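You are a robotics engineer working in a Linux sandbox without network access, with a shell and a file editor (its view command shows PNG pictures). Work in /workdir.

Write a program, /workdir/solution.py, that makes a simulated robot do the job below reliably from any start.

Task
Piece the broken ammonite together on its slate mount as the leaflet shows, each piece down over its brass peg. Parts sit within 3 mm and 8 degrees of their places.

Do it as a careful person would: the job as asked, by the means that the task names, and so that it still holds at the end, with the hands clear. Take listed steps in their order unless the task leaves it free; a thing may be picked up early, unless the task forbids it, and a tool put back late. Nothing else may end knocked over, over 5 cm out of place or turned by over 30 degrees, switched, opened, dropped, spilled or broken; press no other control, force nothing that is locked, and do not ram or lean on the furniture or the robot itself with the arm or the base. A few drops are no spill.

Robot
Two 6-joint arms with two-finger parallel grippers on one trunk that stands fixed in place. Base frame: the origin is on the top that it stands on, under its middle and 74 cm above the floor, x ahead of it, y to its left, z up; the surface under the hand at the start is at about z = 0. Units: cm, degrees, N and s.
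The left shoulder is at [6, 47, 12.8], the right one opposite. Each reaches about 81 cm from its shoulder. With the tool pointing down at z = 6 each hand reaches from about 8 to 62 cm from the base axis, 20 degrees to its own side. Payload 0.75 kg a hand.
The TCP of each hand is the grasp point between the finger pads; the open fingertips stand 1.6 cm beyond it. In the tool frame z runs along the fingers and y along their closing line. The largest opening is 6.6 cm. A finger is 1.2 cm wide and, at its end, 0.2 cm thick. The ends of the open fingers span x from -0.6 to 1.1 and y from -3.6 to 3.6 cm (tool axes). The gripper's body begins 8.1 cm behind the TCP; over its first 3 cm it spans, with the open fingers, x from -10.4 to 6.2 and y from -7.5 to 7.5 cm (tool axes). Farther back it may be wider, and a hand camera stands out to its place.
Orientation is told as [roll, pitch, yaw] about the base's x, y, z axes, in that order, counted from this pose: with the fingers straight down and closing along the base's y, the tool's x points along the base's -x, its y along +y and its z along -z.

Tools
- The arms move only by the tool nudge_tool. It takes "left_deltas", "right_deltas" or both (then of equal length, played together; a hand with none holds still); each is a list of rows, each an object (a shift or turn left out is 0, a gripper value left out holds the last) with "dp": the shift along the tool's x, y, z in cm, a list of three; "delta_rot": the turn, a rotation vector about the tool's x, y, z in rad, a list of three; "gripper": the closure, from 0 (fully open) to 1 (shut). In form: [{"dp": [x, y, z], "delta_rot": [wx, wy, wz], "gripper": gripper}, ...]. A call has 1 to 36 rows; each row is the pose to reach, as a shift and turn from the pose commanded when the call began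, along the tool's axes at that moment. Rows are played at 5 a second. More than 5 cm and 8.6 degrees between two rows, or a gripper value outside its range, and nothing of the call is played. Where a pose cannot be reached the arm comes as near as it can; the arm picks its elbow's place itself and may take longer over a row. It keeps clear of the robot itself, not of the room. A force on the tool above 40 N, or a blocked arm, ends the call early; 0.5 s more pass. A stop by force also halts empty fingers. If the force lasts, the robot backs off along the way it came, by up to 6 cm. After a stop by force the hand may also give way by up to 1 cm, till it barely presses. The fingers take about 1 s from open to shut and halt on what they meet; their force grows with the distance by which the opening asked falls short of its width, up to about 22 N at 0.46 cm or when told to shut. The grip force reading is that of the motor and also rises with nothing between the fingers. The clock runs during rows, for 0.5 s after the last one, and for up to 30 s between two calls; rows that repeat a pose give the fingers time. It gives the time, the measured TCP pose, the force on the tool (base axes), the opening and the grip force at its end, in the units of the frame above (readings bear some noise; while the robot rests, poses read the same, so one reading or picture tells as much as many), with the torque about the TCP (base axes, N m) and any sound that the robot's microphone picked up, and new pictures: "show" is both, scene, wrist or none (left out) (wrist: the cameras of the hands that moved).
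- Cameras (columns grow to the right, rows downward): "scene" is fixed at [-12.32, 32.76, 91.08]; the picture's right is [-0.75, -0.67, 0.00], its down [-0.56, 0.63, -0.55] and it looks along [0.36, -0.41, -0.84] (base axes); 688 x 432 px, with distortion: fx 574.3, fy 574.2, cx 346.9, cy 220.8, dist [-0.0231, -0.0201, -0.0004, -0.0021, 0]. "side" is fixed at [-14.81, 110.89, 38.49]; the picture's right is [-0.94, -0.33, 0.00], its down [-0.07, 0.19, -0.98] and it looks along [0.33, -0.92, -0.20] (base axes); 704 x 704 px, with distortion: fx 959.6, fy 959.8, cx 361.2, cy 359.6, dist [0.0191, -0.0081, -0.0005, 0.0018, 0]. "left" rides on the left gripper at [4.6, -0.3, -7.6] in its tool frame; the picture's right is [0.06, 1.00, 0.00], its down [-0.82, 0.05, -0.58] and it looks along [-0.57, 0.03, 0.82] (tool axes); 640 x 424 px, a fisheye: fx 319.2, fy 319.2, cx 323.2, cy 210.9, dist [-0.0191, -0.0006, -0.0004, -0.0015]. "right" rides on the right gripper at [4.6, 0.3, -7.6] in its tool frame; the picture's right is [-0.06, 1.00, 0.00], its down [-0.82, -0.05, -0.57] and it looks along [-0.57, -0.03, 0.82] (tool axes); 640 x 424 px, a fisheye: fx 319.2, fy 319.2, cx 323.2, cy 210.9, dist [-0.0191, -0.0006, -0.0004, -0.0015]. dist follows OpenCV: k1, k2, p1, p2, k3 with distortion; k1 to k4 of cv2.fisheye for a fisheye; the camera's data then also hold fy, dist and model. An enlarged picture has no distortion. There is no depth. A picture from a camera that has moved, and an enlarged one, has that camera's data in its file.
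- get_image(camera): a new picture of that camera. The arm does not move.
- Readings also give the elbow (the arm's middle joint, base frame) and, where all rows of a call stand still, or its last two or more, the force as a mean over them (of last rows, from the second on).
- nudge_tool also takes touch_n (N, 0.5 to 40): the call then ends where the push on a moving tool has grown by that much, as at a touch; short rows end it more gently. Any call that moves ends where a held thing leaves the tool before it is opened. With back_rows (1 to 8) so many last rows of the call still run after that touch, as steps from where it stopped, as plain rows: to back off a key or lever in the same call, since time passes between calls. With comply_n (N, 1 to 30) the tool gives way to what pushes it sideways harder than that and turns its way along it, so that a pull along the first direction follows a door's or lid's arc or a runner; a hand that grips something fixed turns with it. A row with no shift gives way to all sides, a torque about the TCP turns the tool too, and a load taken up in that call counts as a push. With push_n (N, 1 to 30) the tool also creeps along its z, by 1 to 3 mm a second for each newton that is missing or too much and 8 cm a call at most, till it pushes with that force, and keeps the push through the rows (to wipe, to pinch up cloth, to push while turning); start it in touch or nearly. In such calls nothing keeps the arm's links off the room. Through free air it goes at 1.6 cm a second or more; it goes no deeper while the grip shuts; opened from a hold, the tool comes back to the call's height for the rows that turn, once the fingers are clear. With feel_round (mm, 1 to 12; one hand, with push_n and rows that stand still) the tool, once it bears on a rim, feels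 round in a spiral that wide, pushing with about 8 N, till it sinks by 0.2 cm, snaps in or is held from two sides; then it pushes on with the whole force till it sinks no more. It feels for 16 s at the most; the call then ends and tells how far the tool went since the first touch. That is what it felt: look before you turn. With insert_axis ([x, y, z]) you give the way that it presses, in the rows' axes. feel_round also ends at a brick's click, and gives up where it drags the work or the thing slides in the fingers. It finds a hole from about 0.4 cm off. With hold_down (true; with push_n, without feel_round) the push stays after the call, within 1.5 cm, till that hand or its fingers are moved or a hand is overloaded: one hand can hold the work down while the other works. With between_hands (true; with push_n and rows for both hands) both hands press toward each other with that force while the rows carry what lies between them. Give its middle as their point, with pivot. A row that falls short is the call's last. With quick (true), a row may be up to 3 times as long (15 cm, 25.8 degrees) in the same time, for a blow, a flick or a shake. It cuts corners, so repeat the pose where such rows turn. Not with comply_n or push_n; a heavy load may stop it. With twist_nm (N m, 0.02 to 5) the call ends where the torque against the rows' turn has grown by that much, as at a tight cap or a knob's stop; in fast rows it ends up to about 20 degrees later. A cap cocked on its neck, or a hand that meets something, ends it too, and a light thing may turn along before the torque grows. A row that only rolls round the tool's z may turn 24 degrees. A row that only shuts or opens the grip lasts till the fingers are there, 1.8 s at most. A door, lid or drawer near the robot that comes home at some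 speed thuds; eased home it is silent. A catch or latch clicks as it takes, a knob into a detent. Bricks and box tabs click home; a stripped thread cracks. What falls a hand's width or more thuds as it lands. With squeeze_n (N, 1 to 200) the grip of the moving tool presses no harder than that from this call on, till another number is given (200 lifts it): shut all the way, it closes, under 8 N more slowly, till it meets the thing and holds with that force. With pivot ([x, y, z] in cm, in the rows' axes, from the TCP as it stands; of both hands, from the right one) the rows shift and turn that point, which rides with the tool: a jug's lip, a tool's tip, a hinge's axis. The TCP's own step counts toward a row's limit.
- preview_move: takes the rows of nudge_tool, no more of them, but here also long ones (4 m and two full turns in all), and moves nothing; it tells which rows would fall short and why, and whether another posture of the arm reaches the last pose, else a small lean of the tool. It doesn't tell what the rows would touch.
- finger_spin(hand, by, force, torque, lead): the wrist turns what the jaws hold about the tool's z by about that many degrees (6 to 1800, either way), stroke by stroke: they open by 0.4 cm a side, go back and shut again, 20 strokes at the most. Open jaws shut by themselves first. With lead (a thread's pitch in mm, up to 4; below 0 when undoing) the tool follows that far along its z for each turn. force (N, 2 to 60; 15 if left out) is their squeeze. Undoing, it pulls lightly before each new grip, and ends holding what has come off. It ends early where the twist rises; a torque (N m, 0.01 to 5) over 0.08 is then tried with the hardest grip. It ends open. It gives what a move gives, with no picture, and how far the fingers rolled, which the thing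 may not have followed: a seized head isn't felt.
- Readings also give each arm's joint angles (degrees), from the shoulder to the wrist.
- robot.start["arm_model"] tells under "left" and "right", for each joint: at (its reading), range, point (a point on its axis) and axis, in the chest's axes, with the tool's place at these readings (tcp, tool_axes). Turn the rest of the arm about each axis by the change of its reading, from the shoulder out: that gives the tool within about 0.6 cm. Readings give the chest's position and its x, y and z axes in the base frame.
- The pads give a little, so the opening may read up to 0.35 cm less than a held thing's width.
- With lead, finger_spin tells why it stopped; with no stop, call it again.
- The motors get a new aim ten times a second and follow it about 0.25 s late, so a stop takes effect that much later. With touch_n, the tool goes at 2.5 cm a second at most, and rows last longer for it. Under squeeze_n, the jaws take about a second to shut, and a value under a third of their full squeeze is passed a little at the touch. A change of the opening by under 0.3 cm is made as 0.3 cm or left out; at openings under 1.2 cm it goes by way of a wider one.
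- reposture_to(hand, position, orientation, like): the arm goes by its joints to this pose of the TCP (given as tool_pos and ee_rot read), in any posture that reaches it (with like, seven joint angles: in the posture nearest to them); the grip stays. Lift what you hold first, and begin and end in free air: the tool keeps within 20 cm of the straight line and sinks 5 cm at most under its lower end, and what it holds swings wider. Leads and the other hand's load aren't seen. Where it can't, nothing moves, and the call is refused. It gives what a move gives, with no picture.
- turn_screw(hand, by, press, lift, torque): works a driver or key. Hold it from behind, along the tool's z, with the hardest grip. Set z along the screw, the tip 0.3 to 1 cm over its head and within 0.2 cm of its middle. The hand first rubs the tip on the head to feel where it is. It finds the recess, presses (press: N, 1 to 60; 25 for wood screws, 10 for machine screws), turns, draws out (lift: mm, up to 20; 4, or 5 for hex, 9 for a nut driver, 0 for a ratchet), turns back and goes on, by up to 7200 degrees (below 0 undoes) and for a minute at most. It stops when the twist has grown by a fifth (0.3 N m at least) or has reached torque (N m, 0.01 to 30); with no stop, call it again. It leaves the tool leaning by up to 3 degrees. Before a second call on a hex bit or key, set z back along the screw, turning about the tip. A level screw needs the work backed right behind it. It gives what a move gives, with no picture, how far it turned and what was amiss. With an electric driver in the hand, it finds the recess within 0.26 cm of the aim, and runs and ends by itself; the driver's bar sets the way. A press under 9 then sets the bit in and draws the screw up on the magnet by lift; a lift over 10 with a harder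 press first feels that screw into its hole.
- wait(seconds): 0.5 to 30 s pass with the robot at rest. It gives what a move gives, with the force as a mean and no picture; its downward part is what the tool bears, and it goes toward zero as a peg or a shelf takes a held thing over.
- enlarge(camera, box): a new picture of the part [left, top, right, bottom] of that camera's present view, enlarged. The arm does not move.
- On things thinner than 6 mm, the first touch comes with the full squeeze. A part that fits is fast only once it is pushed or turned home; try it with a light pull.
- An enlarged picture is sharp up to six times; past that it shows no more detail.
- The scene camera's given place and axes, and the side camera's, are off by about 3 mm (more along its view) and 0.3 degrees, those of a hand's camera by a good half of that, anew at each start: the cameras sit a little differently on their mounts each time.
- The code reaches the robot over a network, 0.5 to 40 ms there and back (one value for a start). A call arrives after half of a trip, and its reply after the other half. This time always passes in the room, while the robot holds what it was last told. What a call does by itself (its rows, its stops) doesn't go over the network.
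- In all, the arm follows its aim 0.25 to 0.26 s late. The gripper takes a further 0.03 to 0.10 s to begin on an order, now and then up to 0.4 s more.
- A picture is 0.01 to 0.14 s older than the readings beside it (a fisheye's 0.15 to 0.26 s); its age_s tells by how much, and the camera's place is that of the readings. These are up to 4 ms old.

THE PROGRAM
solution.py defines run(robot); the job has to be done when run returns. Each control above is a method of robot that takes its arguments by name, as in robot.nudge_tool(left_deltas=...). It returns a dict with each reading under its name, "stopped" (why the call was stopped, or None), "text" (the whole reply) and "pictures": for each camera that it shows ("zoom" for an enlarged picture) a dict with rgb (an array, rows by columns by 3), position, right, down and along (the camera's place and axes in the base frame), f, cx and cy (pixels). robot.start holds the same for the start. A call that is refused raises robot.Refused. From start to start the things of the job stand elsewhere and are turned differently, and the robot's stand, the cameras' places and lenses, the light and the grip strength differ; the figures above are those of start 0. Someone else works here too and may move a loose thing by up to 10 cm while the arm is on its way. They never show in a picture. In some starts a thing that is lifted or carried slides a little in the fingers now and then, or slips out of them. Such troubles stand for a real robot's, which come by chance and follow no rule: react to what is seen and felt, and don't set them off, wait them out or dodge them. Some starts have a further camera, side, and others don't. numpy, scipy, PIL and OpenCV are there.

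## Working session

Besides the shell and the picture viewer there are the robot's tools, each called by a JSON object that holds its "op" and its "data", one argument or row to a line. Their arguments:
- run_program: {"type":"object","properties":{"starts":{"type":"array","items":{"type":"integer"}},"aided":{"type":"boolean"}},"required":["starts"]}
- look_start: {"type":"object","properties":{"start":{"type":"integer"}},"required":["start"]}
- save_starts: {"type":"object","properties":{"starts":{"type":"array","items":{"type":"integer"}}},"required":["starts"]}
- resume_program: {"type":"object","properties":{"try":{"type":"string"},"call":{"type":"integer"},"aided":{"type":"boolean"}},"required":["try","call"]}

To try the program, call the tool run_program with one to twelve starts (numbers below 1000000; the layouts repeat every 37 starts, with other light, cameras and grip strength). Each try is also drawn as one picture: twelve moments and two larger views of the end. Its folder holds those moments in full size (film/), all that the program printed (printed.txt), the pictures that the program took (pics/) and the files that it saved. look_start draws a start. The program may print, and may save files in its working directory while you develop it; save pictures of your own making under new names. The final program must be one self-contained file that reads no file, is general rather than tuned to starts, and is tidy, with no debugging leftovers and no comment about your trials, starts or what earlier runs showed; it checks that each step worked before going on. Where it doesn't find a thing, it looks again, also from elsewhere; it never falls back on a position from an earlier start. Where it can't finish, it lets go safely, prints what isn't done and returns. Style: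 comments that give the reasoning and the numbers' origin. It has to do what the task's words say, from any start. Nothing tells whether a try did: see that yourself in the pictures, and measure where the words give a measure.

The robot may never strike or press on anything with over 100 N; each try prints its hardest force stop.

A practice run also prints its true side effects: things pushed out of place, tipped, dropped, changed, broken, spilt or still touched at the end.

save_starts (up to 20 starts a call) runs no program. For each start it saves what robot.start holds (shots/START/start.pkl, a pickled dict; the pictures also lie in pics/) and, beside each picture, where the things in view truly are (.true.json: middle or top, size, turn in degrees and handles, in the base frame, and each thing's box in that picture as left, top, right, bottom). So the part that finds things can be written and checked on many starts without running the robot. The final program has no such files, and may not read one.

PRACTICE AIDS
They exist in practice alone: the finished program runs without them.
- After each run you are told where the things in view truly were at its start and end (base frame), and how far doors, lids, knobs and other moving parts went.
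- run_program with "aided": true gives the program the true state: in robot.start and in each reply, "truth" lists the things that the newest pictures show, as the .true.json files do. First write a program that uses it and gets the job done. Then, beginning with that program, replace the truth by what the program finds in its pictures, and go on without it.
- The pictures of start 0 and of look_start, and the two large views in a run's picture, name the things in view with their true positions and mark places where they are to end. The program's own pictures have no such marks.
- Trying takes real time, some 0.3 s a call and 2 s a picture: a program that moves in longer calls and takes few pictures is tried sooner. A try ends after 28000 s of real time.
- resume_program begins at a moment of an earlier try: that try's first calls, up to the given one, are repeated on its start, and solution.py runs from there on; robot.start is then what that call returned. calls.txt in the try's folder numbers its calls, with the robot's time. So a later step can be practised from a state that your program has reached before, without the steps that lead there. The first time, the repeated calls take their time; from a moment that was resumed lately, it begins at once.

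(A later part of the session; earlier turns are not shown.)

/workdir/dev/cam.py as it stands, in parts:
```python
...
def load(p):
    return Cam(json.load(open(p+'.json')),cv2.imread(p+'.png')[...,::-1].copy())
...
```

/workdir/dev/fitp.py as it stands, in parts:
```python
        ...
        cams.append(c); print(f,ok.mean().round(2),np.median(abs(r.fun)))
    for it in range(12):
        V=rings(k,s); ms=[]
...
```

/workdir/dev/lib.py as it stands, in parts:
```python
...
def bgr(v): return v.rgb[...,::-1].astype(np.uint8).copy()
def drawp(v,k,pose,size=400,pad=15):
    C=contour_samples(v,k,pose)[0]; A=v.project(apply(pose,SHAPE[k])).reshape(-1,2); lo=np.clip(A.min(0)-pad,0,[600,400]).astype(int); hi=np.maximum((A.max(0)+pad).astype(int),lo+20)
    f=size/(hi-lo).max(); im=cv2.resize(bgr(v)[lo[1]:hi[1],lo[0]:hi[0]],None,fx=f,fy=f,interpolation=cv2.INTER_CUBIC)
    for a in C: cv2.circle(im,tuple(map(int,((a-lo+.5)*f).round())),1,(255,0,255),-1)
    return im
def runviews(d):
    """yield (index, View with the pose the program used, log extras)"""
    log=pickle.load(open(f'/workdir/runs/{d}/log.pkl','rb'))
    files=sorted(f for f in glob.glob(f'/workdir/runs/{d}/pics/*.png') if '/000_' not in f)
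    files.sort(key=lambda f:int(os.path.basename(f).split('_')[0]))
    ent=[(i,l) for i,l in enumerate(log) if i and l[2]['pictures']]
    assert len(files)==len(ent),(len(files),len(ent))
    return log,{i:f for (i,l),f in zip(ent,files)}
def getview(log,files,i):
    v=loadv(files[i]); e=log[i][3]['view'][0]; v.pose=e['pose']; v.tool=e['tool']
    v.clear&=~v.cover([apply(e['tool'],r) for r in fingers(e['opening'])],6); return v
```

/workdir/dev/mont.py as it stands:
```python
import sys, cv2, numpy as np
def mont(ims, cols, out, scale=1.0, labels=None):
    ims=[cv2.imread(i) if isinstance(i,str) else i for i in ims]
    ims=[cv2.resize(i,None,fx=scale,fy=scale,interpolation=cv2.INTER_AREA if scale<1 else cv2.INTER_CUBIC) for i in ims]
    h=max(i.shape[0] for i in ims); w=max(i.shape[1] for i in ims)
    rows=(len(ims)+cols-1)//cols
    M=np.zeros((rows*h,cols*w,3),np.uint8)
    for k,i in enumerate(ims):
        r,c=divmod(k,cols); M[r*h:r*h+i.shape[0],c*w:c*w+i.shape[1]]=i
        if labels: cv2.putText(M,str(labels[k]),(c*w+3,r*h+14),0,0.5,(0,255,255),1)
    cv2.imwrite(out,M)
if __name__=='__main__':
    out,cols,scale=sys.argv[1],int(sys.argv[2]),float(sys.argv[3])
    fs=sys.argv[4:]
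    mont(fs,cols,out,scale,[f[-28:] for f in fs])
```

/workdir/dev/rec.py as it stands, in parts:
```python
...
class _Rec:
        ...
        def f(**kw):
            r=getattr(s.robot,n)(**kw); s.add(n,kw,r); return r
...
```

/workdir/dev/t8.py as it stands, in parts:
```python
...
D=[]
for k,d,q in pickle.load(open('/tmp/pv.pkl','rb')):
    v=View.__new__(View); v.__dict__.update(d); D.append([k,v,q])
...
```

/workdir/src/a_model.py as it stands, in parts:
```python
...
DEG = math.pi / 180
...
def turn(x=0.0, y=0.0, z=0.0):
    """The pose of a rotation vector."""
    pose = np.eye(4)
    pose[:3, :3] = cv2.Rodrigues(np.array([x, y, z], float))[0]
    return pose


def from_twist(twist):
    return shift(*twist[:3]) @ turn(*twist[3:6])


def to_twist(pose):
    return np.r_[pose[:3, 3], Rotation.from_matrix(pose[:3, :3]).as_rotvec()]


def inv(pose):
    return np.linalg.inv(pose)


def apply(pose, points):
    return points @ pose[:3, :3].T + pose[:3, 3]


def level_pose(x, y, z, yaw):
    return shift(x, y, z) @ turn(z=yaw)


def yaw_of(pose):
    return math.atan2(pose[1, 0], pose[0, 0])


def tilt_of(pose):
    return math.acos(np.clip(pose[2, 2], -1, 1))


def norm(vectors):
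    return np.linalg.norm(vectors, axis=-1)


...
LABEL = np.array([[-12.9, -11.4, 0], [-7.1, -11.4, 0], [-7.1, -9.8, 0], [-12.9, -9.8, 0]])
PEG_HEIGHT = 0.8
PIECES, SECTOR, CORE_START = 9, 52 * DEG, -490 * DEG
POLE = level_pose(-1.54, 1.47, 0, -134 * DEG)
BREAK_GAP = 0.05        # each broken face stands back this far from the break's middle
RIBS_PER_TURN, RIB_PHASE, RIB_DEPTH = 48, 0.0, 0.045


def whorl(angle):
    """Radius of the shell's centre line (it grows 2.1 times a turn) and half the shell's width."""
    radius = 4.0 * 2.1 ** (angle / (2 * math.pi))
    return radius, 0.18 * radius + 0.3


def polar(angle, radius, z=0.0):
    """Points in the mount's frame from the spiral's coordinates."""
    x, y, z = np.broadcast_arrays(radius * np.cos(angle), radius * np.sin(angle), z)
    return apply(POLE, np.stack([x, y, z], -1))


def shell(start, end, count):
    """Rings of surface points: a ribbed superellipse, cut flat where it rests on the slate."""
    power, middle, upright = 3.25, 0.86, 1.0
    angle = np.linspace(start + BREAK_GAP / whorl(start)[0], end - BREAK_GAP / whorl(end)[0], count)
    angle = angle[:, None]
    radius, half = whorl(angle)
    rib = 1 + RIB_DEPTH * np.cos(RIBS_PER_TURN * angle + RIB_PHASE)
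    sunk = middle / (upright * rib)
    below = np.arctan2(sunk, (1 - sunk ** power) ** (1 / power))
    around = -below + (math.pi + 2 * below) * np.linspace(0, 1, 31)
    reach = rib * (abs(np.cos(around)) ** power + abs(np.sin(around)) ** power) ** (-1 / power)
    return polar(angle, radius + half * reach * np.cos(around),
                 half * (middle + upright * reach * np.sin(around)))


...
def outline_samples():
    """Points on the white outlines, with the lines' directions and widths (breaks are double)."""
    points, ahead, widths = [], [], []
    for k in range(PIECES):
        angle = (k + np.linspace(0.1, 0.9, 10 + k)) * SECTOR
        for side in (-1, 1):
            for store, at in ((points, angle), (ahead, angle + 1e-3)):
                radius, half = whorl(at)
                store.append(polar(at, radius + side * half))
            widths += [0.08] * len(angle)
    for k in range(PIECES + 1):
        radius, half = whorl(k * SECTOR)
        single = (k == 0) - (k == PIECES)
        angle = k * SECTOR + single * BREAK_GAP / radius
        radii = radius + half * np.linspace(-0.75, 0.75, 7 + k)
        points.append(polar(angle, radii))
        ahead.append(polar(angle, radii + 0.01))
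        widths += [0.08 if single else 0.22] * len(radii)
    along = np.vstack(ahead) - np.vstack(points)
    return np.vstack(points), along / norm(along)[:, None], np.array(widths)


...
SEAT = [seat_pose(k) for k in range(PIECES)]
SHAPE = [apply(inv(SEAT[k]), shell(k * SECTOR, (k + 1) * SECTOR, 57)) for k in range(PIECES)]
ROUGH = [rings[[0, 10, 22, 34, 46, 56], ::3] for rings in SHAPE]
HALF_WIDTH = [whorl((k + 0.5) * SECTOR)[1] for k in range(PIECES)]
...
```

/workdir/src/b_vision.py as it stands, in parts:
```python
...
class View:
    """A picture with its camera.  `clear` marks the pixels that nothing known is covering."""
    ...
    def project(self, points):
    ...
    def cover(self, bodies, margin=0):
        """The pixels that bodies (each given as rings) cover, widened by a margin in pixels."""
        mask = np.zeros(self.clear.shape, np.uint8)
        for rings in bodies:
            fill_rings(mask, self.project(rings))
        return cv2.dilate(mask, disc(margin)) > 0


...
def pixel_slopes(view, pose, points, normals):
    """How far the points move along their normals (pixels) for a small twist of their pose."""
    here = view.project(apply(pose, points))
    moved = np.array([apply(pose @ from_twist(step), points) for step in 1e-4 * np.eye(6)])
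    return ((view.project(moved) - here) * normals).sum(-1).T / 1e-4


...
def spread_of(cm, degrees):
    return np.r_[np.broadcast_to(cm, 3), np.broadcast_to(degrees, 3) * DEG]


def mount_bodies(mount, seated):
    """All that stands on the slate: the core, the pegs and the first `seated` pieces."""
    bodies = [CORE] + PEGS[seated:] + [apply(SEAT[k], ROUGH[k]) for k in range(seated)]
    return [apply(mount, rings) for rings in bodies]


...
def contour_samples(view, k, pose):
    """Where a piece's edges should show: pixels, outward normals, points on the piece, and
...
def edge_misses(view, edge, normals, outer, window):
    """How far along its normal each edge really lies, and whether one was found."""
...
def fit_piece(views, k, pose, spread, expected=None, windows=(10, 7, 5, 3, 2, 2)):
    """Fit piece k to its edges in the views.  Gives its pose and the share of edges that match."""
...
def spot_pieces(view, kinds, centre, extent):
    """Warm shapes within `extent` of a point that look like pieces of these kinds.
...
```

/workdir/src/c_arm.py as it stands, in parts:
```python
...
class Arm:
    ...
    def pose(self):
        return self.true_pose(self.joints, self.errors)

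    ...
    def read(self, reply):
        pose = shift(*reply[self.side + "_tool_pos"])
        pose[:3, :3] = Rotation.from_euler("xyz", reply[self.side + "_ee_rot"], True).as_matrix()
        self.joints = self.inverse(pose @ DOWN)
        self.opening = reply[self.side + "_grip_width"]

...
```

```bash
cd /workdir/dev; cat > t9.py <<'E'
from lib import *
import lib
D=[]
for k,d,q in pickle.load(open('/tmp/pv.pkl','rb')):
    v=View.__new__(View); v.__dict__.update(d); D.append([k,v,q,q.copy()])
names='power middle upright depth gap gapang wa wb ribz lowpow bias'.split()
x=np.array([3.25,.86,1,.045,.05,0,.18,.3,1,3.25,0])
def shp(k,x,count=113):
    power,middle,upright,depth,gap,gapang,wa,wb,ribz,lowpow,_=x
    s,e=k*SECTOR,(k+1)*SECTOR; t=np.linspace(0,1,count)[:,None]
    a0,a1=s+gap/whorl(s)[0]+gapang,e-gap/whorl(e)[0]-gapang; angle=a0+(a1-a0)*t
    radius,_=whorl(angle); half=wa*radius+wb; c=depth*np.cos(14*np.pi*t)
    sunk=np.minimum(middle/(upright*(1+c*ribz)),.999); below=np.arctan2(sunk,(1-sunk**lowpow)**(1/lowpow))
    around=-below+(np.pi+2*below)*np.linspace(0,1,61); pw=np.where(np.sin(around)<0,lowpow,power)
    reach=(abs(np.cos(around))**pw+abs(np.sin(around))**pw)**(-1/pw)
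    return apply(inv(SEAT[k]),polar(angle,radius+half*reach*(1+c)*np.cos(around),half*(middle+upright*reach*(1+c*ribz)*np.sin(around))))
pr=np.array([.5,.05,.05,.02,.05,.005,.005,.03,.3,.5,.5])
for it in range(10):
    for k in range(9): SHAPE[k]=shp(k,x)
    dS=[[(shp(k,x+1e-4*e)-SHAPE[k]).reshape(-1,3) for e in np.eye(len(x))] for k in range(9)]; T=[cKDTree(s.reshape(-1,3)) for s in SHAPE]
    H=np.diag(pr**-2.); g=np.zeros(len(x)); R=[]
    for d in D:
        k,v,q,q0=d; ex=level_pose(q[0,3],q[1,3],.8,yaw_of(q)); sp=spread_of([1,1,.03],[.1,.1,5])
        q,sh=fit_piece([v],k,q,sp,ex,(7,5,3) if it==0 else (3,)); d[2]=q
        e,n,p,o=contour_samples(v,k,q); m,f=edge_misses(v,e,n,o,3); e,n,p,o,m=e[f],n[f],p[f],o[f],m[f]; idx=T[k].query(p)[1]
        Jp=pixel_slopes(v,q,p,n); h=v.project(apply(q,p)); Js=np.array([((v.project(apply(q,p+s[idx]))-h)*n).sum(1)/1e-4 for s in dS[k]]).T; Js[:,-1]=o
        w=1/(.5**2+m**2); A=Jp.T@(Jp*w[:,None])+np.diag(sp**-2); B=Js.T@(Jp*w[:,None])
        H+=Js.T@(Js*w[:,None])-B@np.linalg.solve(A,B.T); g+=Js.T@(w*m)-B@np.linalg.solve(A,Jp.T@(w*m)-sp**-2*to_twist(inv(ex)@q)); R.append((sh,np.median(abs(m)),q[2,3],tilt_of(q)/DEG))
    x+=np.linalg.solve(H,g); print(np.mean(R,0),' '.join(f'{n}={a:.4f}' for n,a in zip(names,x)))
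print([round(s[...,2].max(),2) for s in SHAPE])
mont([drawp(v,k,q,560) for k,v,q,_ in D[1:27:5]],3,'v/a.png')
E
python t9.py
```

```text
[0.56 0.73 0.66 0.13] power=3.2220 middle=0.8619 upright=0.9884 depth=0.0433 gap=0.0493 gapang=0.0030 wa=0.1789 wb=0.3014 ribz=1.0262 lowpow=3.3626 bias=-0.0751
[0.57 0.7  0.75 0.11] power=3.1922 middle=0.8644 upright=0.9829 depth=0.0418 gap=0.0445 gapang=0.0046 wa=0.1784 wb=0.3046 ribz=1.0576 lowpow=3.4221 bias=-0.0948
[0.58 0.68 0.78 0.11] power=3.1785 middle=0.8663 upright=0.9803 depth=0.0407 gap=0.0417 gapang=0.0053 wa=0.1781 wb=0.3063 ribz=1.0758 lowpow=3.4544 bias=-0.0782
[0.59 0.67 0.79 0.12] power=3.1687 middle=0.8693 upright=0.9783 depth=0.0399 gap=0.0403 gapang=0.0057 wa=0.1781 wb=0.3068 ribz=1.0714 lowpow=3.4906 bias=-0.0527
[0.59 0.66 0.79 0.12] power=3.1621 middle=0.8716 upright=0.9777 depth=0.0394 gap=0.0393 gapang=0.0059 wa=0.1781 wb=0.3074 ribz=1.0539 lowpow=3.5084 bias=-0.0425
[0.59 0.66 0.79 0.12] power=3.1564 middle=0.8742 upright=0.9774 depth=0.0391 gap=0.0388 gapang=0.0060 wa=0.1780 wb=0.3076 ribz=1.0170 lowpow=3.5321 bias=-0.0264
[0.59 0.65 0.8  0.12] power=3.1519 middle=0.8763 upright=0.9775 depth=0.0388 gap=0.0383 gapang=0.0062 wa=0.1780 wb=0.3077 ribz=0.9820 lowpow=3.5451 bias=-0.0074
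[0.59 0.64 0.8  0.11] power=3.1488 middle=0.8781 upright=0.9781 depth=0.0387 gap=0.0376 gapang=0.0063 wa=0.1780 wb=0.3081 ribz=0.9454 lowpow=3.5512 bias=0.0060
[0.6  0.63 0.79 0.11] power=3.1458 middle=0.8804 upright=0.9774 depth=0.0385 gap=0.0375 gapang=0.0064 wa=0.1780 wb=0.3079 ribz=0.9131 lowpow=3.5745 bias=0.0197
[0.6  0.63 0.8  0.11] power=3.1466 middle=0.8813 upright=0.9778 depth=0.0383 gap=0.0380 gapang=0.0063 wa=0.1781 wb=0.3073 ribz=0.8880 lowpow=3.5759 bias=0.0384
[np.float64(2.08), np.float64(2.25), np.float64(2.44), np.float64(2.65), np.float64(2.88), np.float64(3.14), np.float64(3.43), np.float64(3.75), np.float64(4.11)]
```

View /workdir/dev/v/a.png

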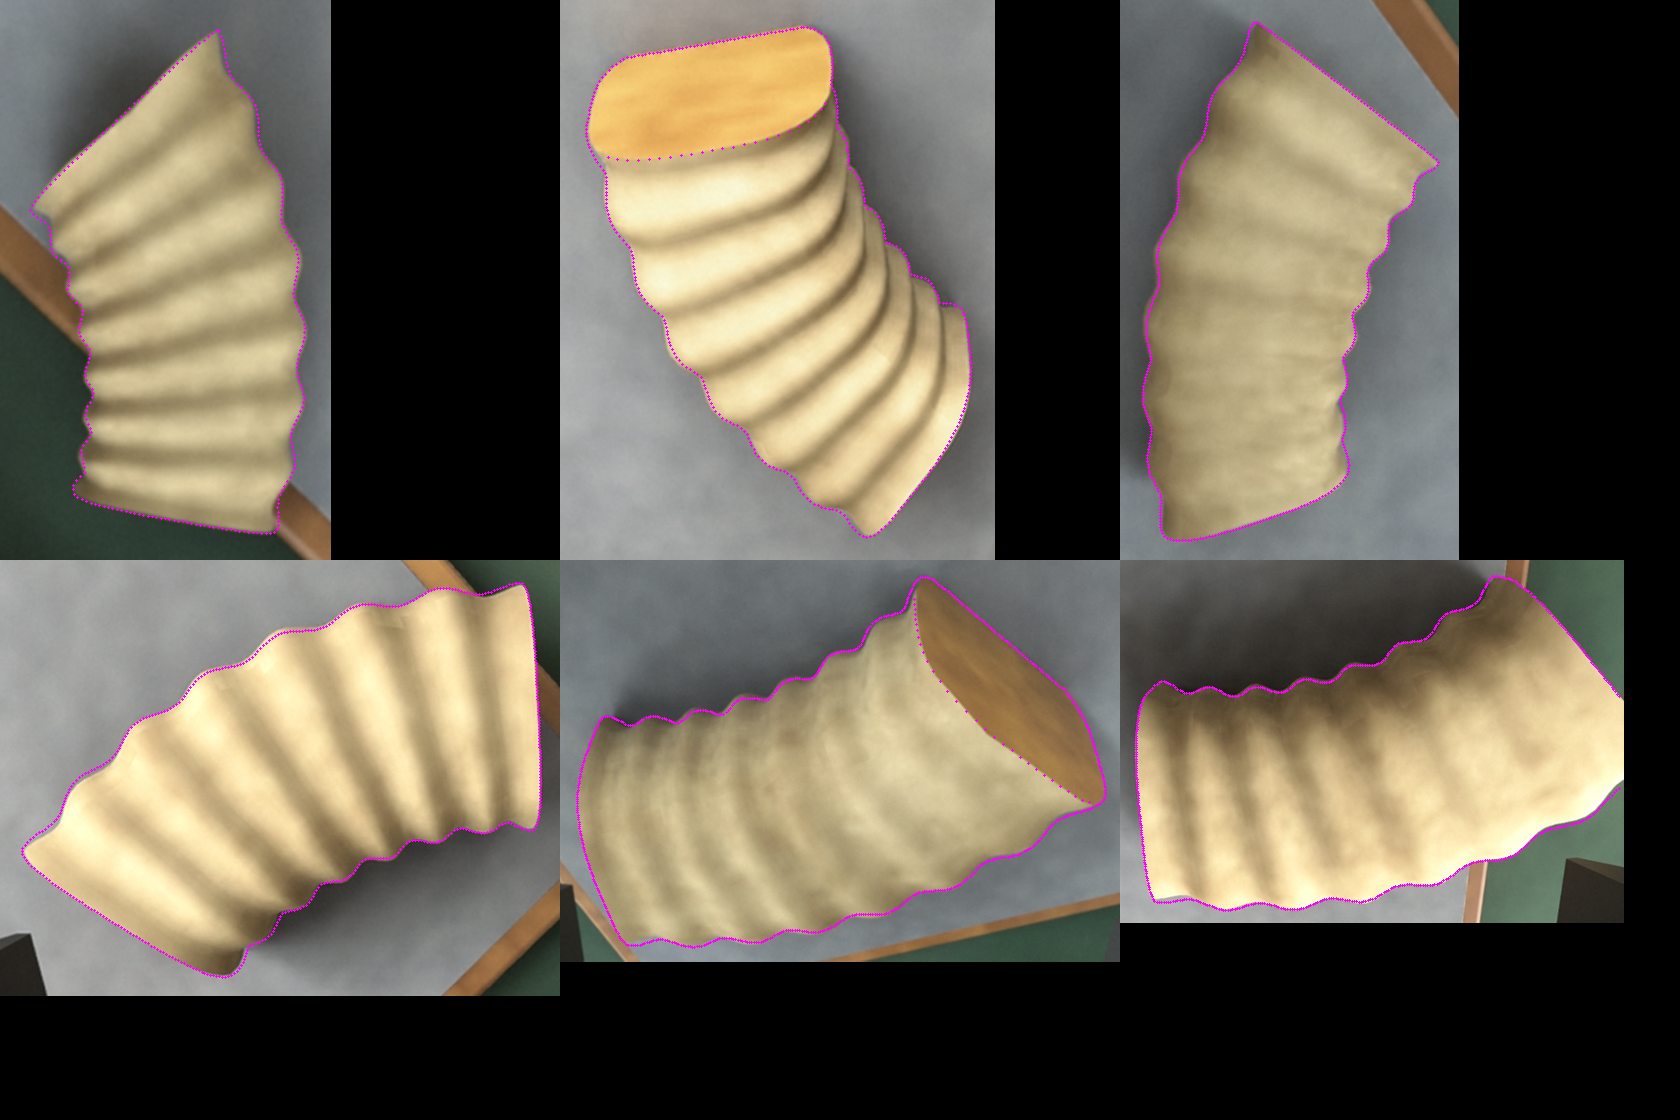

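```bash
cd /workdir/dev; python - <<'E'
s=open('t9.py').read()
s=s.replace("ribz lowpow bias","harm glob bias").replace(".18,.3,1,3.25,0])",".18,.3,0,.5,0])").replace("ribz,lowpow,_=x","harm,glob,_=x; ribz=1; lowpow=power")
s=s.replace("c=depth*np.cos(14*np.pi*t)","ph=14*np.pi*(t*(1-glob)+glob*(angle-s)/SECTOR); c=depth*np.cos(ph)+harm*np.cos(2*ph)").replace(".03,.3,.5,.5])",".03,.02,.5,.5])").replace("[1,1,.03],[.1,.1,5]","[1,1,.03],[.3,.3,5]").replace("range(10)","range(14)")
open('t9b.py','w').write(s)
E
python t9b.py | tail -4
```

```text
[0.6  0.63 0.84 0.7 ] power=3.2797 middle=0.8518 upright=0.9960 depth=0.0454 gap=0.0504 gapang=0.0025 wa=0.1750 wb=0.3024 harm=0.0015 glob=1.4730 bias=7.1461
[0.6  0.63 0.84 0.71] power=3.2815 middle=0.8517 upright=0.9962 depth=0.0454 gap=0.0506 gapang=0.0025 wa=0.1748 wb=0.3033 harm=0.0016 glob=1.4804 bias=7.7462
[0.6  0.63 0.84 0.72] power=3.2851 middle=0.8517 upright=0.9960 depth=0.0455 gap=0.0512 gapang=0.0024 wa=0.1747 wb=0.3038 harm=0.0017 glob=1.4902 bias=8.3545
[np.float64(2.03), np.float64(2.19), np.float64(2.38), np.float64(2.59), np.float64(2.82), np.float64(3.08), np.float64(3.36), np.float64(3.68), np.float64(4.03)]
```

```bash
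cd /workdir/dev; sed -i 's/Js\[:,-1\]=o$/Js[:,-1]=o; m=m-o*x[-1]/' t9b.py; python t9b.py | tail -3; sed -i 's/\.03,\.02,\.5,\.5\])/.03,.02,.5,.00001])/' t9b.py;  python t9b.py | tail -3
```

```text
[0.65 0.66 0.82 0.37] power=3.2578 middle=0.8411 upright=0.9985 depth=0.0419 gap=0.0177 gapang=0.0088 wa=0.1794 wb=0.3052 harm=-0.0001 glob=2.1534 bias=0.5282
[0.66 0.64 0.81 0.36] power=3.2574 middle=0.8397 upright=0.9989 depth=0.0419 gap=0.0165 gapang=0.0089 wa=0.1795 wb=0.3051 harm=-0.0002 glob=2.1852 bias=0.5134
[np.float64(2.06), np.float64(2.22), np.float64(2.41), np.float64(2.62), np.float64(2.85), np.float64(3.11), np.float64(3.39), np.float64(3.71), np.float64(4.07)]
[0.64 0.56 0.78 0.43] power=3.1749 middle=0.8630 upright=1.0052 depth=0.0405 gap=0.0283 gapang=0.0078 wa=0.1787 wb=0.3055 harm=-0.0001 glob=1.3557 bias=0.0000
[0.64 0.56 0.78 0.42] power=3.1780 middle=0.8627 upright=1.0054 depth=0.0405 gap=0.0263 gapang=0.0081 wa=0.1787 wb=0.3056 harm=-0.0001 glob=1.4040 bias=0.0000
[np.float64(2.08), np.float64(2.25), np.float64(2.44), np.float64(2.66), np.float64(2.89), np.float64(3.16), np.float64(3.45), np.float64(3.78), np.float64(4.14)]
```

```bash
cd /workdir; python - <<'E'
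p='/workdir/src/a_model.py'; s=open(p).read()
s=s.replace("""BREAK_GAP = 0.05        # each broken face stands back this far from the break's middle
RIBS_PER_TURN, RIB_PHASE, RIB_DEPTH = 48, 0.0, 0.045
""","""BREAK_GAP = 0.7 * DEG   # each broken face stands back this far from the break's middle
RIBS_PER_PIECE, RIB_DEPTH = 7, 0.04
""")
s=s.replace("""    power, middle, upright = 3.25, 0.86, 1.0
    angle = np.linspace(start + BREAK_GAP / whorl(start)[0], end - BREAK_GAP / whorl(end)[0], count)
    angle = angle[:, None]
""","""    power, middle = 3.2, 0.86
    angle = np.linspace(start + BREAK_GAP, end - BREAK_GAP, count)[:, None]
""")
s=s.replace("np.cos(RIBS_PER_TURN * angle + RIB_PHASE)","np.cos(2 * math.pi * RIBS_PER_PIECE * angle / SECTOR)").replace("middle / (upright * rib)","middle / rib").replace("upright * reach","reach")
s=s.replace("single * BREAK_GAP / radius","single * BREAK_GAP").replace("[0.08 if single else 0.22]","[0.08 if single else 0.08 + 2 * BREAK_GAP * radius]")
s=s.replace("rings[[0, 10, 22, 34, 46, 56], ::3]","rings[[0, 10, 22, 34, 46, 56], ::3]")
open(p,'w').write(s)
E
cd dev; cat > t10.py <<'E'
from lib import *
SZ=[4.5,5.0,5.6,6.2,6.9,7.6,8.5,9.4,10.4]
E=[[],[]]; rng=np.random.default_rng(0)
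for d in ('006_start0','006_start3'):
    log,files=runviews(d); G={}
    for i in files:
        if 'piece' in log[i][3]:
            t=log[i][3]['piece'][0]['t']; k=int(np.argmin(abs(np.array(SZ)-t['size'][0]))); G.setdefault(k,[t]).append(getview(log,files,i))
    for k in sorted(G):
        t,*V=G[k]; sh=spot_pieces(V[0],range(9),t['centre'],3)
        fits=[(j,*fit_piece(V[:1],j,p,spread_of([1,1,.3],[3,3,15]))) for j,p in sh[0]]
        p=max([f for f in fits if f[0]==k],key=lambda f:f[2])[1]
        p,s=fit_piece(V[::2],k,p,spread_of(1,10))
        print(k,to_twist(turn(z=-yaw_of(p))@p)[2:5]/[1,DEG,DEG],round(s,2),[(j,round(float(p[2,3]),2),round(float(s),2)) for j,p,s in fits])
        for v,z in zip(V[::2],V[1::2]):
            p0=p@from_twist(rng.normal(size=6)*spread_of(.15,3))
            q,s=fit_piece([v],k,p0,spread_of(.5,10)); q2,s2=fit_piece([z],k,q,spread_of(.5,10),windows=(5,3,3,3))
            for e,a,b in zip(E,(q,q2),(s,s2)): e.append(np.r_[to_twist(inv(level_pose(*p[:3,3],yaw_of(p)))@a)/spread_of(1,1),b])
for e in E: print(np.mean(e,0),np.std(e,0),np.abs(e).max(0))
log,files=runviews('006_start0'); M=log[-1][3]['mount'][0]['mount']; ims=[]
for i in (8,12,14):
    v=getview(log,files,i); im=bgr(v); m=v.cover(mount_bodies(M,0)); im=cv2.resize(im,None,fx=2,fy=2); cv2.drawContours(im,cv2.findContours(cv2.resize(m.astype(np.uint8),None,fx=2,fy=2),1,1)[0],-1,(0,0,255)); ims.append(im[:600,350:950])
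mont(ims,3,'v/a.png')
E
python t10.py
```

```text
0 [ 0.68 -0.88  0.91] 0.91 [(0, 0.85, 0.85), (1, -0.64, 0.8), (0, 0.58, 0.26), (1, 0.28, 0.24)]
1 [ 0.69 -0.02  0.64] 0.86 [(1, 0.67, 0.95), (0, 1.85, 0.9), (1, 0.59, 0.34)]
2 [0.77 1.92 2.77] 0.89 [(2, 0.81, 0.94), (1, 2.07, 0.92), (2, 0.64, 0.34), (3, -0.05, 0.59), (3, 0.31, 0.25)]
3 [ 0.7  -0.11  0.44] 0.81 [(3, 0.72, 0.93)]
4 [ 0.72 -2.48  0.65] 0.84 [(4, 0.77, 0.96), (5, 0.14, 0.27), (5, -0.67, 0.93)]
5 [ 0.76 -3.53  0.53] 0.77 [(5, 0.82, 0.89), (6, -0.2, 0.54), (4, 1.92, 0.65)]
6 [ 0.78 -3.42  2.24] 0.74 [(6, 0.85, 0.8), (7, -0.54, 0.83)]
7 [ 0.74 -1.28  0.31] 0.67 [(7, 0.8, 0.87), (8, -0.11, 0.5)]
8 [ 0.78 -5.21  1.25] 0.73 [(8, 0.78, 0.81)]
0 [ 0.67 -0.42 -0.22] 0.8 [(0, 0.62, 0.98), (0, 0.68, 0.29)]
1 [ 0.68 -1.43 -0.02] 0.9 [(1, 0.66, 1.0), (1, 1.03, 0.35), (2, 0.2, 0.29), (0, 1.91, 0.92), (2, -0.69, 0.91)]
2 [ 0.68 -0.93  0.35] 0.95 [(1, 2.0, 0.96), (2, 0.78, 0.98), (2, 0.45, 0.33), (3, -0.58, 0.95), (3, 0.21, 0.3)]
3 [ 0.71 -0.75 -0.2 ] 0.95 [(3, 0.7, 0.98), (4, 0.51, 0.27), (2, 1.92, 0.94), (3, 1.04, 0.3), (4, -0.64, 0.94)]
4 [ 0.65 -1.4   0.6 ] 0.8 [(4, 0.74, 0.91), (5, -0.26, 0.56)]
5 [0.73 1.55 0.74] 0.79 [(5, 0.81, 0.93), (6, -0.63, 0.9)]
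6 [ 0.74 -1.69  1.87] 0.77 [(6, 0.78, 0.87)]
7 [ 0.72 -3.24  0.77] 0.78 [(7, 0.74, 0.85)]
8 [ 0.63 -2.58  0.78] 0.72 [(8, 0.65, 0.92)]
[-0.01  0.    0.04 -1.76  1.13  0.07  0.91] [0.06 0.08 0.06 2.27 1.53 0.49 0.07] [ 0.19  0.23  0.17 10.59  6.43  2.37  0.99]
[-0.01  0.01  0.04 -1.53  0.91  0.05  0.61] [0.06 0.07 0.05 1.97 1.37 0.38 0.09] [0.16 0.18 0.2  7.75 4.76 1.93 0.8 ]
```

View /workdir/dev/v/a.png

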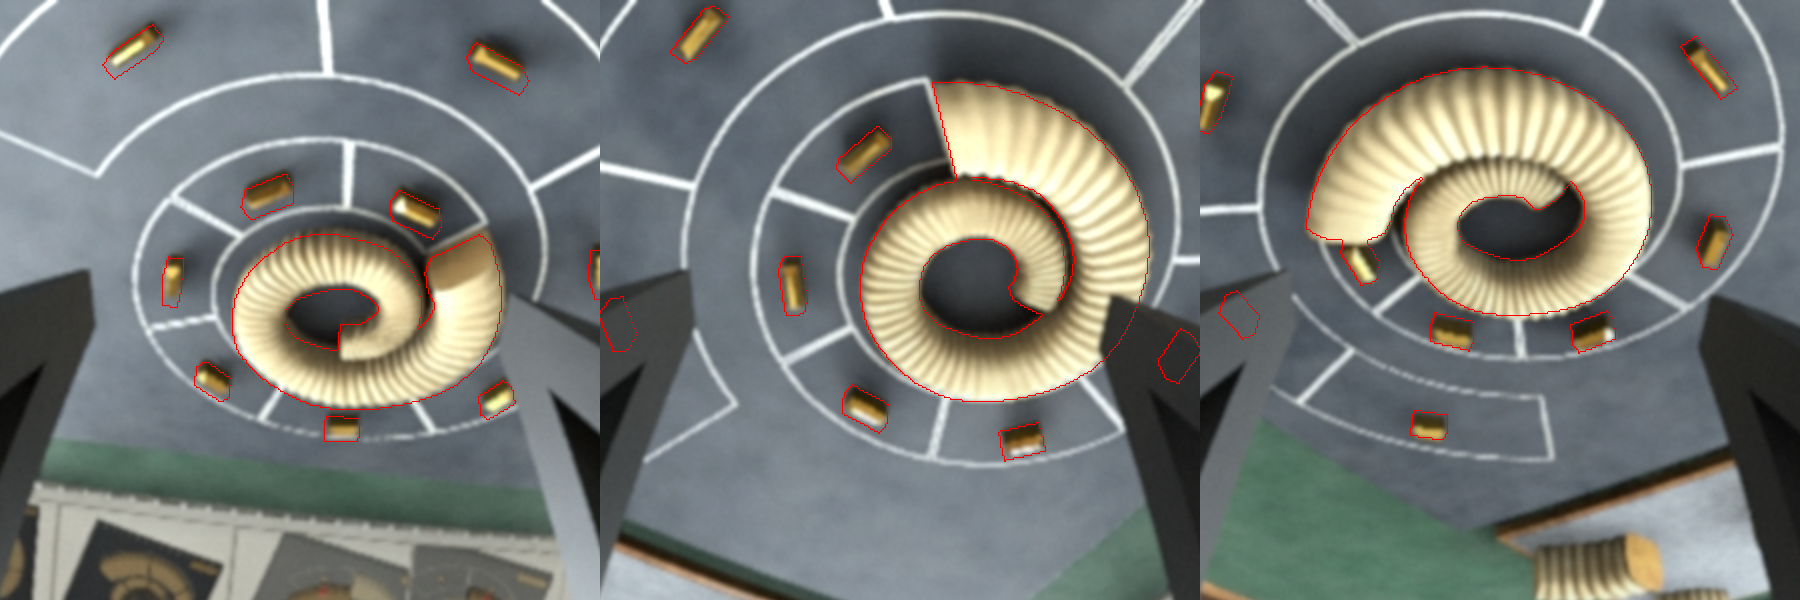

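```bash
cd /workdir/dev; cat > t11.py <<'E'
from lib import *
D=[]
for k,d,q in pickle.load(open('/tmp/pv.pkl','rb')):
    v=View.__new__(View); v.__dict__.update(d); D.append([k,v,q])
R=[]
for k,v,q in D:
    q,sh=fit_piece([v],k,q,spread_of([1,1,.1],[.02,.02,5]),level_pose(q[0,3],q[1,3],.8,yaw_of(q)),(7,5,3,3,3))
    e,n,p,o=contour_samples(v,k,q); m,f=edge_misses(v,e,n,o,3); idx=cKDTree(SHAPE[k].reshape(-1,3)).query(p)[1]
    sc=norm(apply(q,p)-v.pose[:3,3])/v.focal[0]/HALF_WIDTH[k]
    R.append(np.c_[idx//31,idx%31,m*sc*100,o,m][f])
R=np.vstack(R); mid=(R[:,0]>1)&(R[:,0]<55)
f=lambda s:f'{np.median(R[s,2]):.1f}' if s.sum()>5 else '-'
print('around',*[f(mid&(R[:,1]==j)) for j in range(31)])
print('n     ',*[(mid&(R[:,1]==j)).sum() for j in range(31)])
print('outer ',*[f((R[:,0]==i)&(R[:,1]<15)) for i in range(57)])
print('inner ',*[f((R[:,0]==i)&(R[:,1]>15)) for i in range(57)])
for i in (0,56):
  for o in (1,0): print('end',i,o,*[f((R[:,0]==i)&(R[:,1]==j)&(R[:,3]==o)) for j in range(31)])
print(np.median(R[:,4]),np.median(abs(R[:,4])))
E
python t11.py
```

```text
around -0.1 0.8 0.3 0.2 0.1 0.3 0.3 0.3 0.2 -0.0 -0.1 -0.2 - - - - - - - -2.1 0.2 0.2 0.1 0.1 0.1 0.4 0.1 -0.1 0.1 0.5 0.2
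n      218 292 609 432 333 273 559 1200 1972 1710 581 56 0 0 0 0 0 0 0 10 434 466 796 820 499 344 360 607 449 185 254
outer  -0.0 -1.8 -1.7 -2.0 -1.9 -1.4 -0.8 -0.5 -0.2 -0.1 -0.3 -0.5 -0.7 -0.4 0.2 0.7 1.1 1.1 0.9 0.8 0.9 1.2 1.6 2.0 2.2 2.0 1.7 1.4 1.2 1.3 1.2 1.6 1.5 1.2 0.5 0.1 -0.1 0.0 0.2 0.3 -0.0 -0.7 -1.5 -2.0 -2.0 -2.0 -1.5 -1.5 -1.8 -2.0 -2.5 -2.8 -3.0 -1.7 -1.8 -1.4 -0.0
inner  -0.1 -0.3 -0.2 -0.1 -1.8 -1.7 -1.1 -0.4 -0.1 0.1 0.2 -0.2 -0.7 -0.2 0.5 1.2 1.6 1.4 1.1 0.8 0.6 1.1 1.5 2.1 2.2 2.0 1.7 1.4 0.9 0.8 1.0 1.3 1.4 0.8 0.0 -0.5 -0.6 -0.4 -0.1 0.0 0.1 -0.5 -1.5 -2.1 -2.6 -2.2 -1.9 -1.8 -2.0 -1.9 -2.1 -2.6 -2.9 -0.8 -0.6 -1.7 -0.1
end 0 1 -0.0 0.0 -0.0 -0.3 -1.0 -0.6 -1.0 -1.4 -1.1 -0.2 0.2 0.1 0.1 0.1 0.0 0.1 -0.0 0.0 0.1 0.0 -0.1 -0.4 -0.5 -0.4 -0.6 -0.4 -0.8 -0.8 -0.7 -0.3 -0.2
end 0 0 - - - - - - - - - - - -1.7 -1.0 -1.0 -1.1 -1.0 -1.1 -1.1 -1.3 -1.5 -1.5 - - - - - - - - - -
end 56 1 -0.3 -0.2 -0.8 -0.8 -1.0 -0.4 -0.8 -0.8 -0.8 -0.5 -0.2 -0.0 0.3 0.3 0.3 0.3 -0.0 -0.2 0.2 0.7 0.1 -0.8 -1.0 -1.5 -1.5 -1.8 -2.0 -1.6 -1.2 -0.8 0.2
end 56 0 - - - - - - - - - - - 1.6 1.8 1.6 0.3 -0.6 -0.1 0.3 1.8 2.4 1.9 - - - - - - - - - -
-0.008833160623908043 0.620239295065403
```

```bash
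cd /workdir/dev; python - <<'E'
s=open('t11.py').read()
s=s.replace("o,m][f]","o,m,m*0+k][f]").replace("edge_misses(v,e,n,o,3)","edge_misses(v,e,n*2,o,3); m*=2")
s=s[:s.index("print('around'")]+"""
for k in range(9): print(k,*[f((R[:,5]==k)&(R[:,0]>=i)&(R[:,0]<i+4)).rjust(4) for i in range(2,54,4)])
A=(R[:,5]+R[:,0]/56)*SECTOR; Ns=np.arange(1,110,.02); z=np.array([2*np.mean((R[:,2]*np.exp(-1j*N*A))[mid]) for N in Ns])
from scipy.signal import find_peaks
for i in sorted(find_peaks(abs(z))[0],key=lambda i:-abs(z[i]))[:6]: print(Ns[i],Ns[i]*52/360,abs(z[i]),np.angle(z[i]))
print('all',*[f((R[:,0]==i)) for i in range(57)])
"""
open('t11b.py','w').write(s)
E
python t11b.py
```

```text
0 -1.2 -0.3 -0.1  1.3  1.0  1.7  1.6  2.7  1.4  0.9 -1.3 -1.8 -1.8
1 -1.5 -0.3  0.0  0.8  0.8  2.0  1.8  2.9  0.9  0.0 -1.7 -1.7 -1.9
2 -0.1 -0.2 -0.1  0.9  0.8  2.1  1.7  2.1  0.2 -0.3 -2.0 -1.4 -2.9
3 -1.7 -0.3 -0.5  1.2  1.0  2.4  2.0  1.7 -0.0 -0.1 -1.4 -1.3 -2.3
4 -1.3 -0.2 -0.5  1.0  1.4  2.6  1.8  1.4 -0.2  0.3 -1.9 -1.7 -3.2
5 -2.1 -0.1 -0.5  0.7  1.0  2.4  1.3  1.1 -0.3 -0.2 -3.0 -2.8 -3.1
6 -0.3 -0.3 -0.5  0.9  1.0  1.9  1.0  1.0 -0.5 -0.3 -2.9 -2.7 -3.9
7 -2.9 -1.1 -0.3  1.1  0.9  1.7  1.1  0.9 -0.3 -0.3 -2.6 -2.3 -4.1
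8 -2.7 -1.1 -0.5  0.6  0.6  1.5  1.0  1.0 -0.1 -0.4 -2.1 -2.2 -4.6
6.980000000000006 1.008222222222223 2.1208541472826203 -2.9101965169345894
48.40000000000004 6.991111111111117 0.6932242745486518 0.6151793390211128
5.960000000000004 0.8608888888888896 0.567621011819944 -2.1686177533486193
8.000000000000007 1.1555555555555566 0.564976813500317 2.4782890616005457
13.74000000000001 1.9846666666666684 0.46649809748371246 -0.1377722336525393
20.64000000000002 2.981333333333336 0.44119146096989964 0.30026483728187336
all -0.0 -1.3 -1.0 -0.8 -2.2 -1.7 -1.1 -0.5 -0.2 -0.0 -0.3 -0.5 -0.7 -0.3 0.2 0.8 1.2 1.2 1.0 0.8 0.8 1.1 1.5 2.0 2.2 2.0 1.6 1.3 1.0 1.1 1.1 1.4 1.4 1.1 0.3 -0.2 -0.4 -0.2 0.1 0.1 -0.1 -0.7 -1.6 -2.3 -2.5 -2.2 -1.8 -1.8 -2.0 -2.3 -3.1 -3.8 -3.9 -2.2 -1.8 -1.7 -0.0
```

```bash
cd /workdir/dev; python - <<'E'
s=open('t9.py').read()
a=s.index("names="); b=s.index("for it in")
s=s[:a]+'''names='power middle upright depth g0 g1 a0 a1 a2 a3 a4 N ph zf mf bias'.split()
x=np.array([3.2,.86,1,.045,.012,.012,.015,-.005,-.04,0,0,7,0,1,0,0])
def shp(k,x,count=113):
    power,middle,upright,depth,g0,g1,a0,a1,a2,a3,a4,N,ph,zf,mf,_=x
    angle=np.linspace(k*SECTOR+g0,(k+1)*SECTOR-g1,count)[:,None]; u=2*(angle/SECTOR-k)-1
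    radius,half=whorl(angle); c=-depth*np.cos(N*np.pi*u+ph); b=np.polyval([a4,a3,a2,a1,a0],u)
    up=upright*(1+c+zf*b); middle=middle*(1+mf*b)
    sunk=np.minimum(middle/up,.999); below=np.arctan2(sunk,(1-sunk**power)**(1/power))
    around=-below+(np.pi+2*below)*np.linspace(0,1,61); pw=power
    reach=(abs(np.cos(around))**pw+abs(np.sin(around))**pw)**(-1/pw)
    return apply(inv(SEAT[k]),polar(angle,radius+half*reach*(1+c+b)*np.cos(around),half*(middle+up*reach*np.sin(around))))
pr=np.array([.5,.05,.05,.02,.005,.005,.02,.02,.02,.02,.02,.2,.2,.3,.3,.00001])
'''+s[b:].replace("[1,1,.03],[.1,.1,5]","[1,1,.02],[.02,.02,5]").replace("q[1,3],.8,","q[1,3],.75,").replace("range(10)","range(12)")
open('t9c.py','w').write(s)
E
python t9c.py | tail -3
```

```text
[0.9  0.35 0.75 0.01] power=3.2136 middle=0.8517 upright=1.0019 depth=0.0433 g0=-0.0120 g1=0.0290 a0=0.0154 a1=-0.0304 a2=-0.0780 a3=0.0297 a4=0.0447 N=7.0203 ph=1.0191 zf=0.9538 mf=-0.0486 bias=0.0000
[0.9  0.35 0.75 0.01] power=3.2132 middle=0.8515 upright=1.0020 depth=0.0433 g0=-0.0118 g1=0.0288 a0=0.0155 a1=-0.0304 a2=-0.0782 a3=0.0297 a4=0.0449 N=7.0203 ph=1.0128 zf=0.9465 mf=-0.0424 bias=0.0000
[np.float64(2.06), np.float64(2.23), np.float64(2.42), np.float64(2.63), np.float64(2.86), np.float64(3.12), np.float64(3.41), np.float64(3.73), np.float64(4.09)]
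```

```bash
cd /workdir/dev; python - <<'E'
s=open('t9c.py').read()
s=s.replace("k*SECTOR+g0,(k+1)*SECTOR-g1","k*SECTOR+g0,(k+1)*SECTOR-g0").replace("radius,half=whorl(angle);","radius,half=whorl(angle); radius=radius*(1+g1-.012);")
open('t9d.py','w').write(s)
s=s.replace("b=np.polyval([a4,a3,a2,a1,a0],u)","b=a0+a1*u+a2*np.cos((7+10*a3)*angle+10*a4)").replace(".015,-.005,-.04,0,0","0,0,-.02,0,0")
open('t9e.py','w').write(s)
E
python t9d.py | tail -2 & python t9e.py | tail -2; wait
```

```text
[0.9  0.35 0.75 0.01] power=3.2147 middle=0.8490 upright=1.0017 depth=0.0433 g0=0.0089 g1=0.0109 a0=0.0151 a1=-0.0233 a2=-0.0818 a3=0.0219 a4=0.0450 N=7.0271 ph=0.0247 zf=0.9498 mf=-0.0502 bias=0.0000
[np.float64(2.06), np.float64(2.23), np.float64(2.42), np.float64(2.63), np.float64(2.86), np.float64(3.12), np.float64(3.41), np.float64(3.73), np.float64(4.09)]
[0.9  0.34 0.75 0.01] power=3.2106 middle=0.8498 upright=1.0027 depth=0.0433 g0=0.0090 g1=0.0110 a0=-0.0031 a1=-0.0029 a2=-0.0203 a3=-0.0046 a4=0.0199 N=7.0281 ph=0.0341 zf=0.9674 mf=-0.0257 bias=0.0000
[np.float64(2.06), np.float64(2.23), np.float64(2.42), np.float64(2.63), np.float64(2.86), np.float64(3.12), np.float64(3.41), np.float64(3.73), np.float64(4.09)]
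```

```bash
cd /workdir; python - <<'E'
p='/workdir/src/a_model.py'; s=open(p).read()
s=s.replace("BREAK_GAP = 0.7 * DEG   #","BREAK_GAP = 0.55 * DEG  #").replace("RIBS_PER_PIECE, RIB_DEPTH = 7, 0.04\n","")
s=s.replace("3.2, 0.86","3.2, 0.85").replace("    rib = 1 + RIB_DEPTH * np.cos(2 * math.pi * RIBS_PER_PIECE * angle / SECTOR)\n","""    phase = 2 * math.pi * angle / SECTOR    # a piece has seven ribs and swells toward its middle
    rib = 0.997 + 0.044 * np.cos(7 * phase) - 0.02 * np.cos(phase + 0.33)
""")
s=s.replace("PEG_HEIGHT = 0.8","PEG_HEIGHT = 0.75")
open(p,'w').write(s)
E
cd dev; python t10.py | cut -c1-150
```

```text
0 [ 0.7  -0.42  0.51] 0.92 [(0, 0.73, 0.92), (1, -0.64, 0.86), (0, 0.51, 0.25)]
1 [ 0.71 -0.03  0.08] 0.92 [(1, 0.72, 1.0), (0, 1.88, 0.97), (1, 0.64, 0.3)]
2 [0.75 0.61 0.87] 0.94 [(2, 0.82, 0.98), (1, 2.07, 0.96), (2, 1.0, 0.29), (3, -0.04, 0.56), (3, 0.34, 0.29)]
3 [0.72 0.33 0.06] 0.94 [(3, 0.75, 0.96)]
4 [ 0.73 -1.07  0.22] 0.88 [(4, 0.79, 0.98), (5, 0.13, 0.27), (5, -0.65, 0.98), (3, 2.08, 0.91)]
5 [ 0.77 -2.31  0.24] 0.85 [(5, 0.83, 0.99), (6, -0.58, 0.96), (4, 1.94, 0.7)]
6 [0.79 0.39 1.37] 0.86 [(6, 0.87, 0.99), (7, -0.53, 0.92)]
7 [ 0.77  0.73 -0.15] 0.85 [(7, 0.8, 0.99), (8, -0.69, 0.96)]
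8 [ 0.78 -3.36  0.68] 0.81 [(8, 0.8, 0.99)]
0 [ 0.7   0.4  -0.41] 0.79 [(0, 0.66, 1.0), (0, 0.41, 0.28)]
1 [ 0.7  -1.06 -0.21] 0.95 [(1, 0.66, 1.0), (1, 1.07, 0.34), (0, 1.91, 0.99), (2, 0.16, 0.3)]
2 [ 0.7  -0.27  0.28] 0.99 [(2, 0.8, 0.99), (1, 2.03, 0.98), (2, 0.42, 0.33), (3, -0.55, 0.98), (3, -0.14, 0.27)]
3 [ 0.72  0.07 -0.25] 1.0 [(3, 0.73, 1.0), (4, 0.38, 0.27), (2, 1.95, 0.98), (3, 1.19, 0.31), (4, -0.59, 0.98)]
4 [ 0.67 -0.28  0.51] 0.89 [(4, 0.74, 0.99), (5, -0.23, 0.55)]
5 [0.76 1.88 0.28] 0.88 [(5, 0.83, 0.99), (6, -0.6, 0.99)]
6 [ 0.74 -0.46  0.8 ] 0.91 [(6, 0.8, 0.99)]
7 [ 0.73 -1.91  0.45] 0.87 [(7, 0.78, 0.98)]
8 [ 0.64 -0.86  0.32] 0.81 [(8, 0.7, 0.98)]
[-0.    0.02  0.05 -0.12  0.42  0.01  0.98] [0.04 0.05 0.05 1.26 1.17 0.23 0.04] [0.08 0.19 0.15 3.62 4.28 0.89 1.  ]
[-0.01  0.02  0.04  0.02  0.47  0.05  0.86] [0.04 0.05 0.04 1.03 1.23 0.19 0.1 ] [0.1  0.14 0.13 3.08 4.76 0.71 0.98]
```

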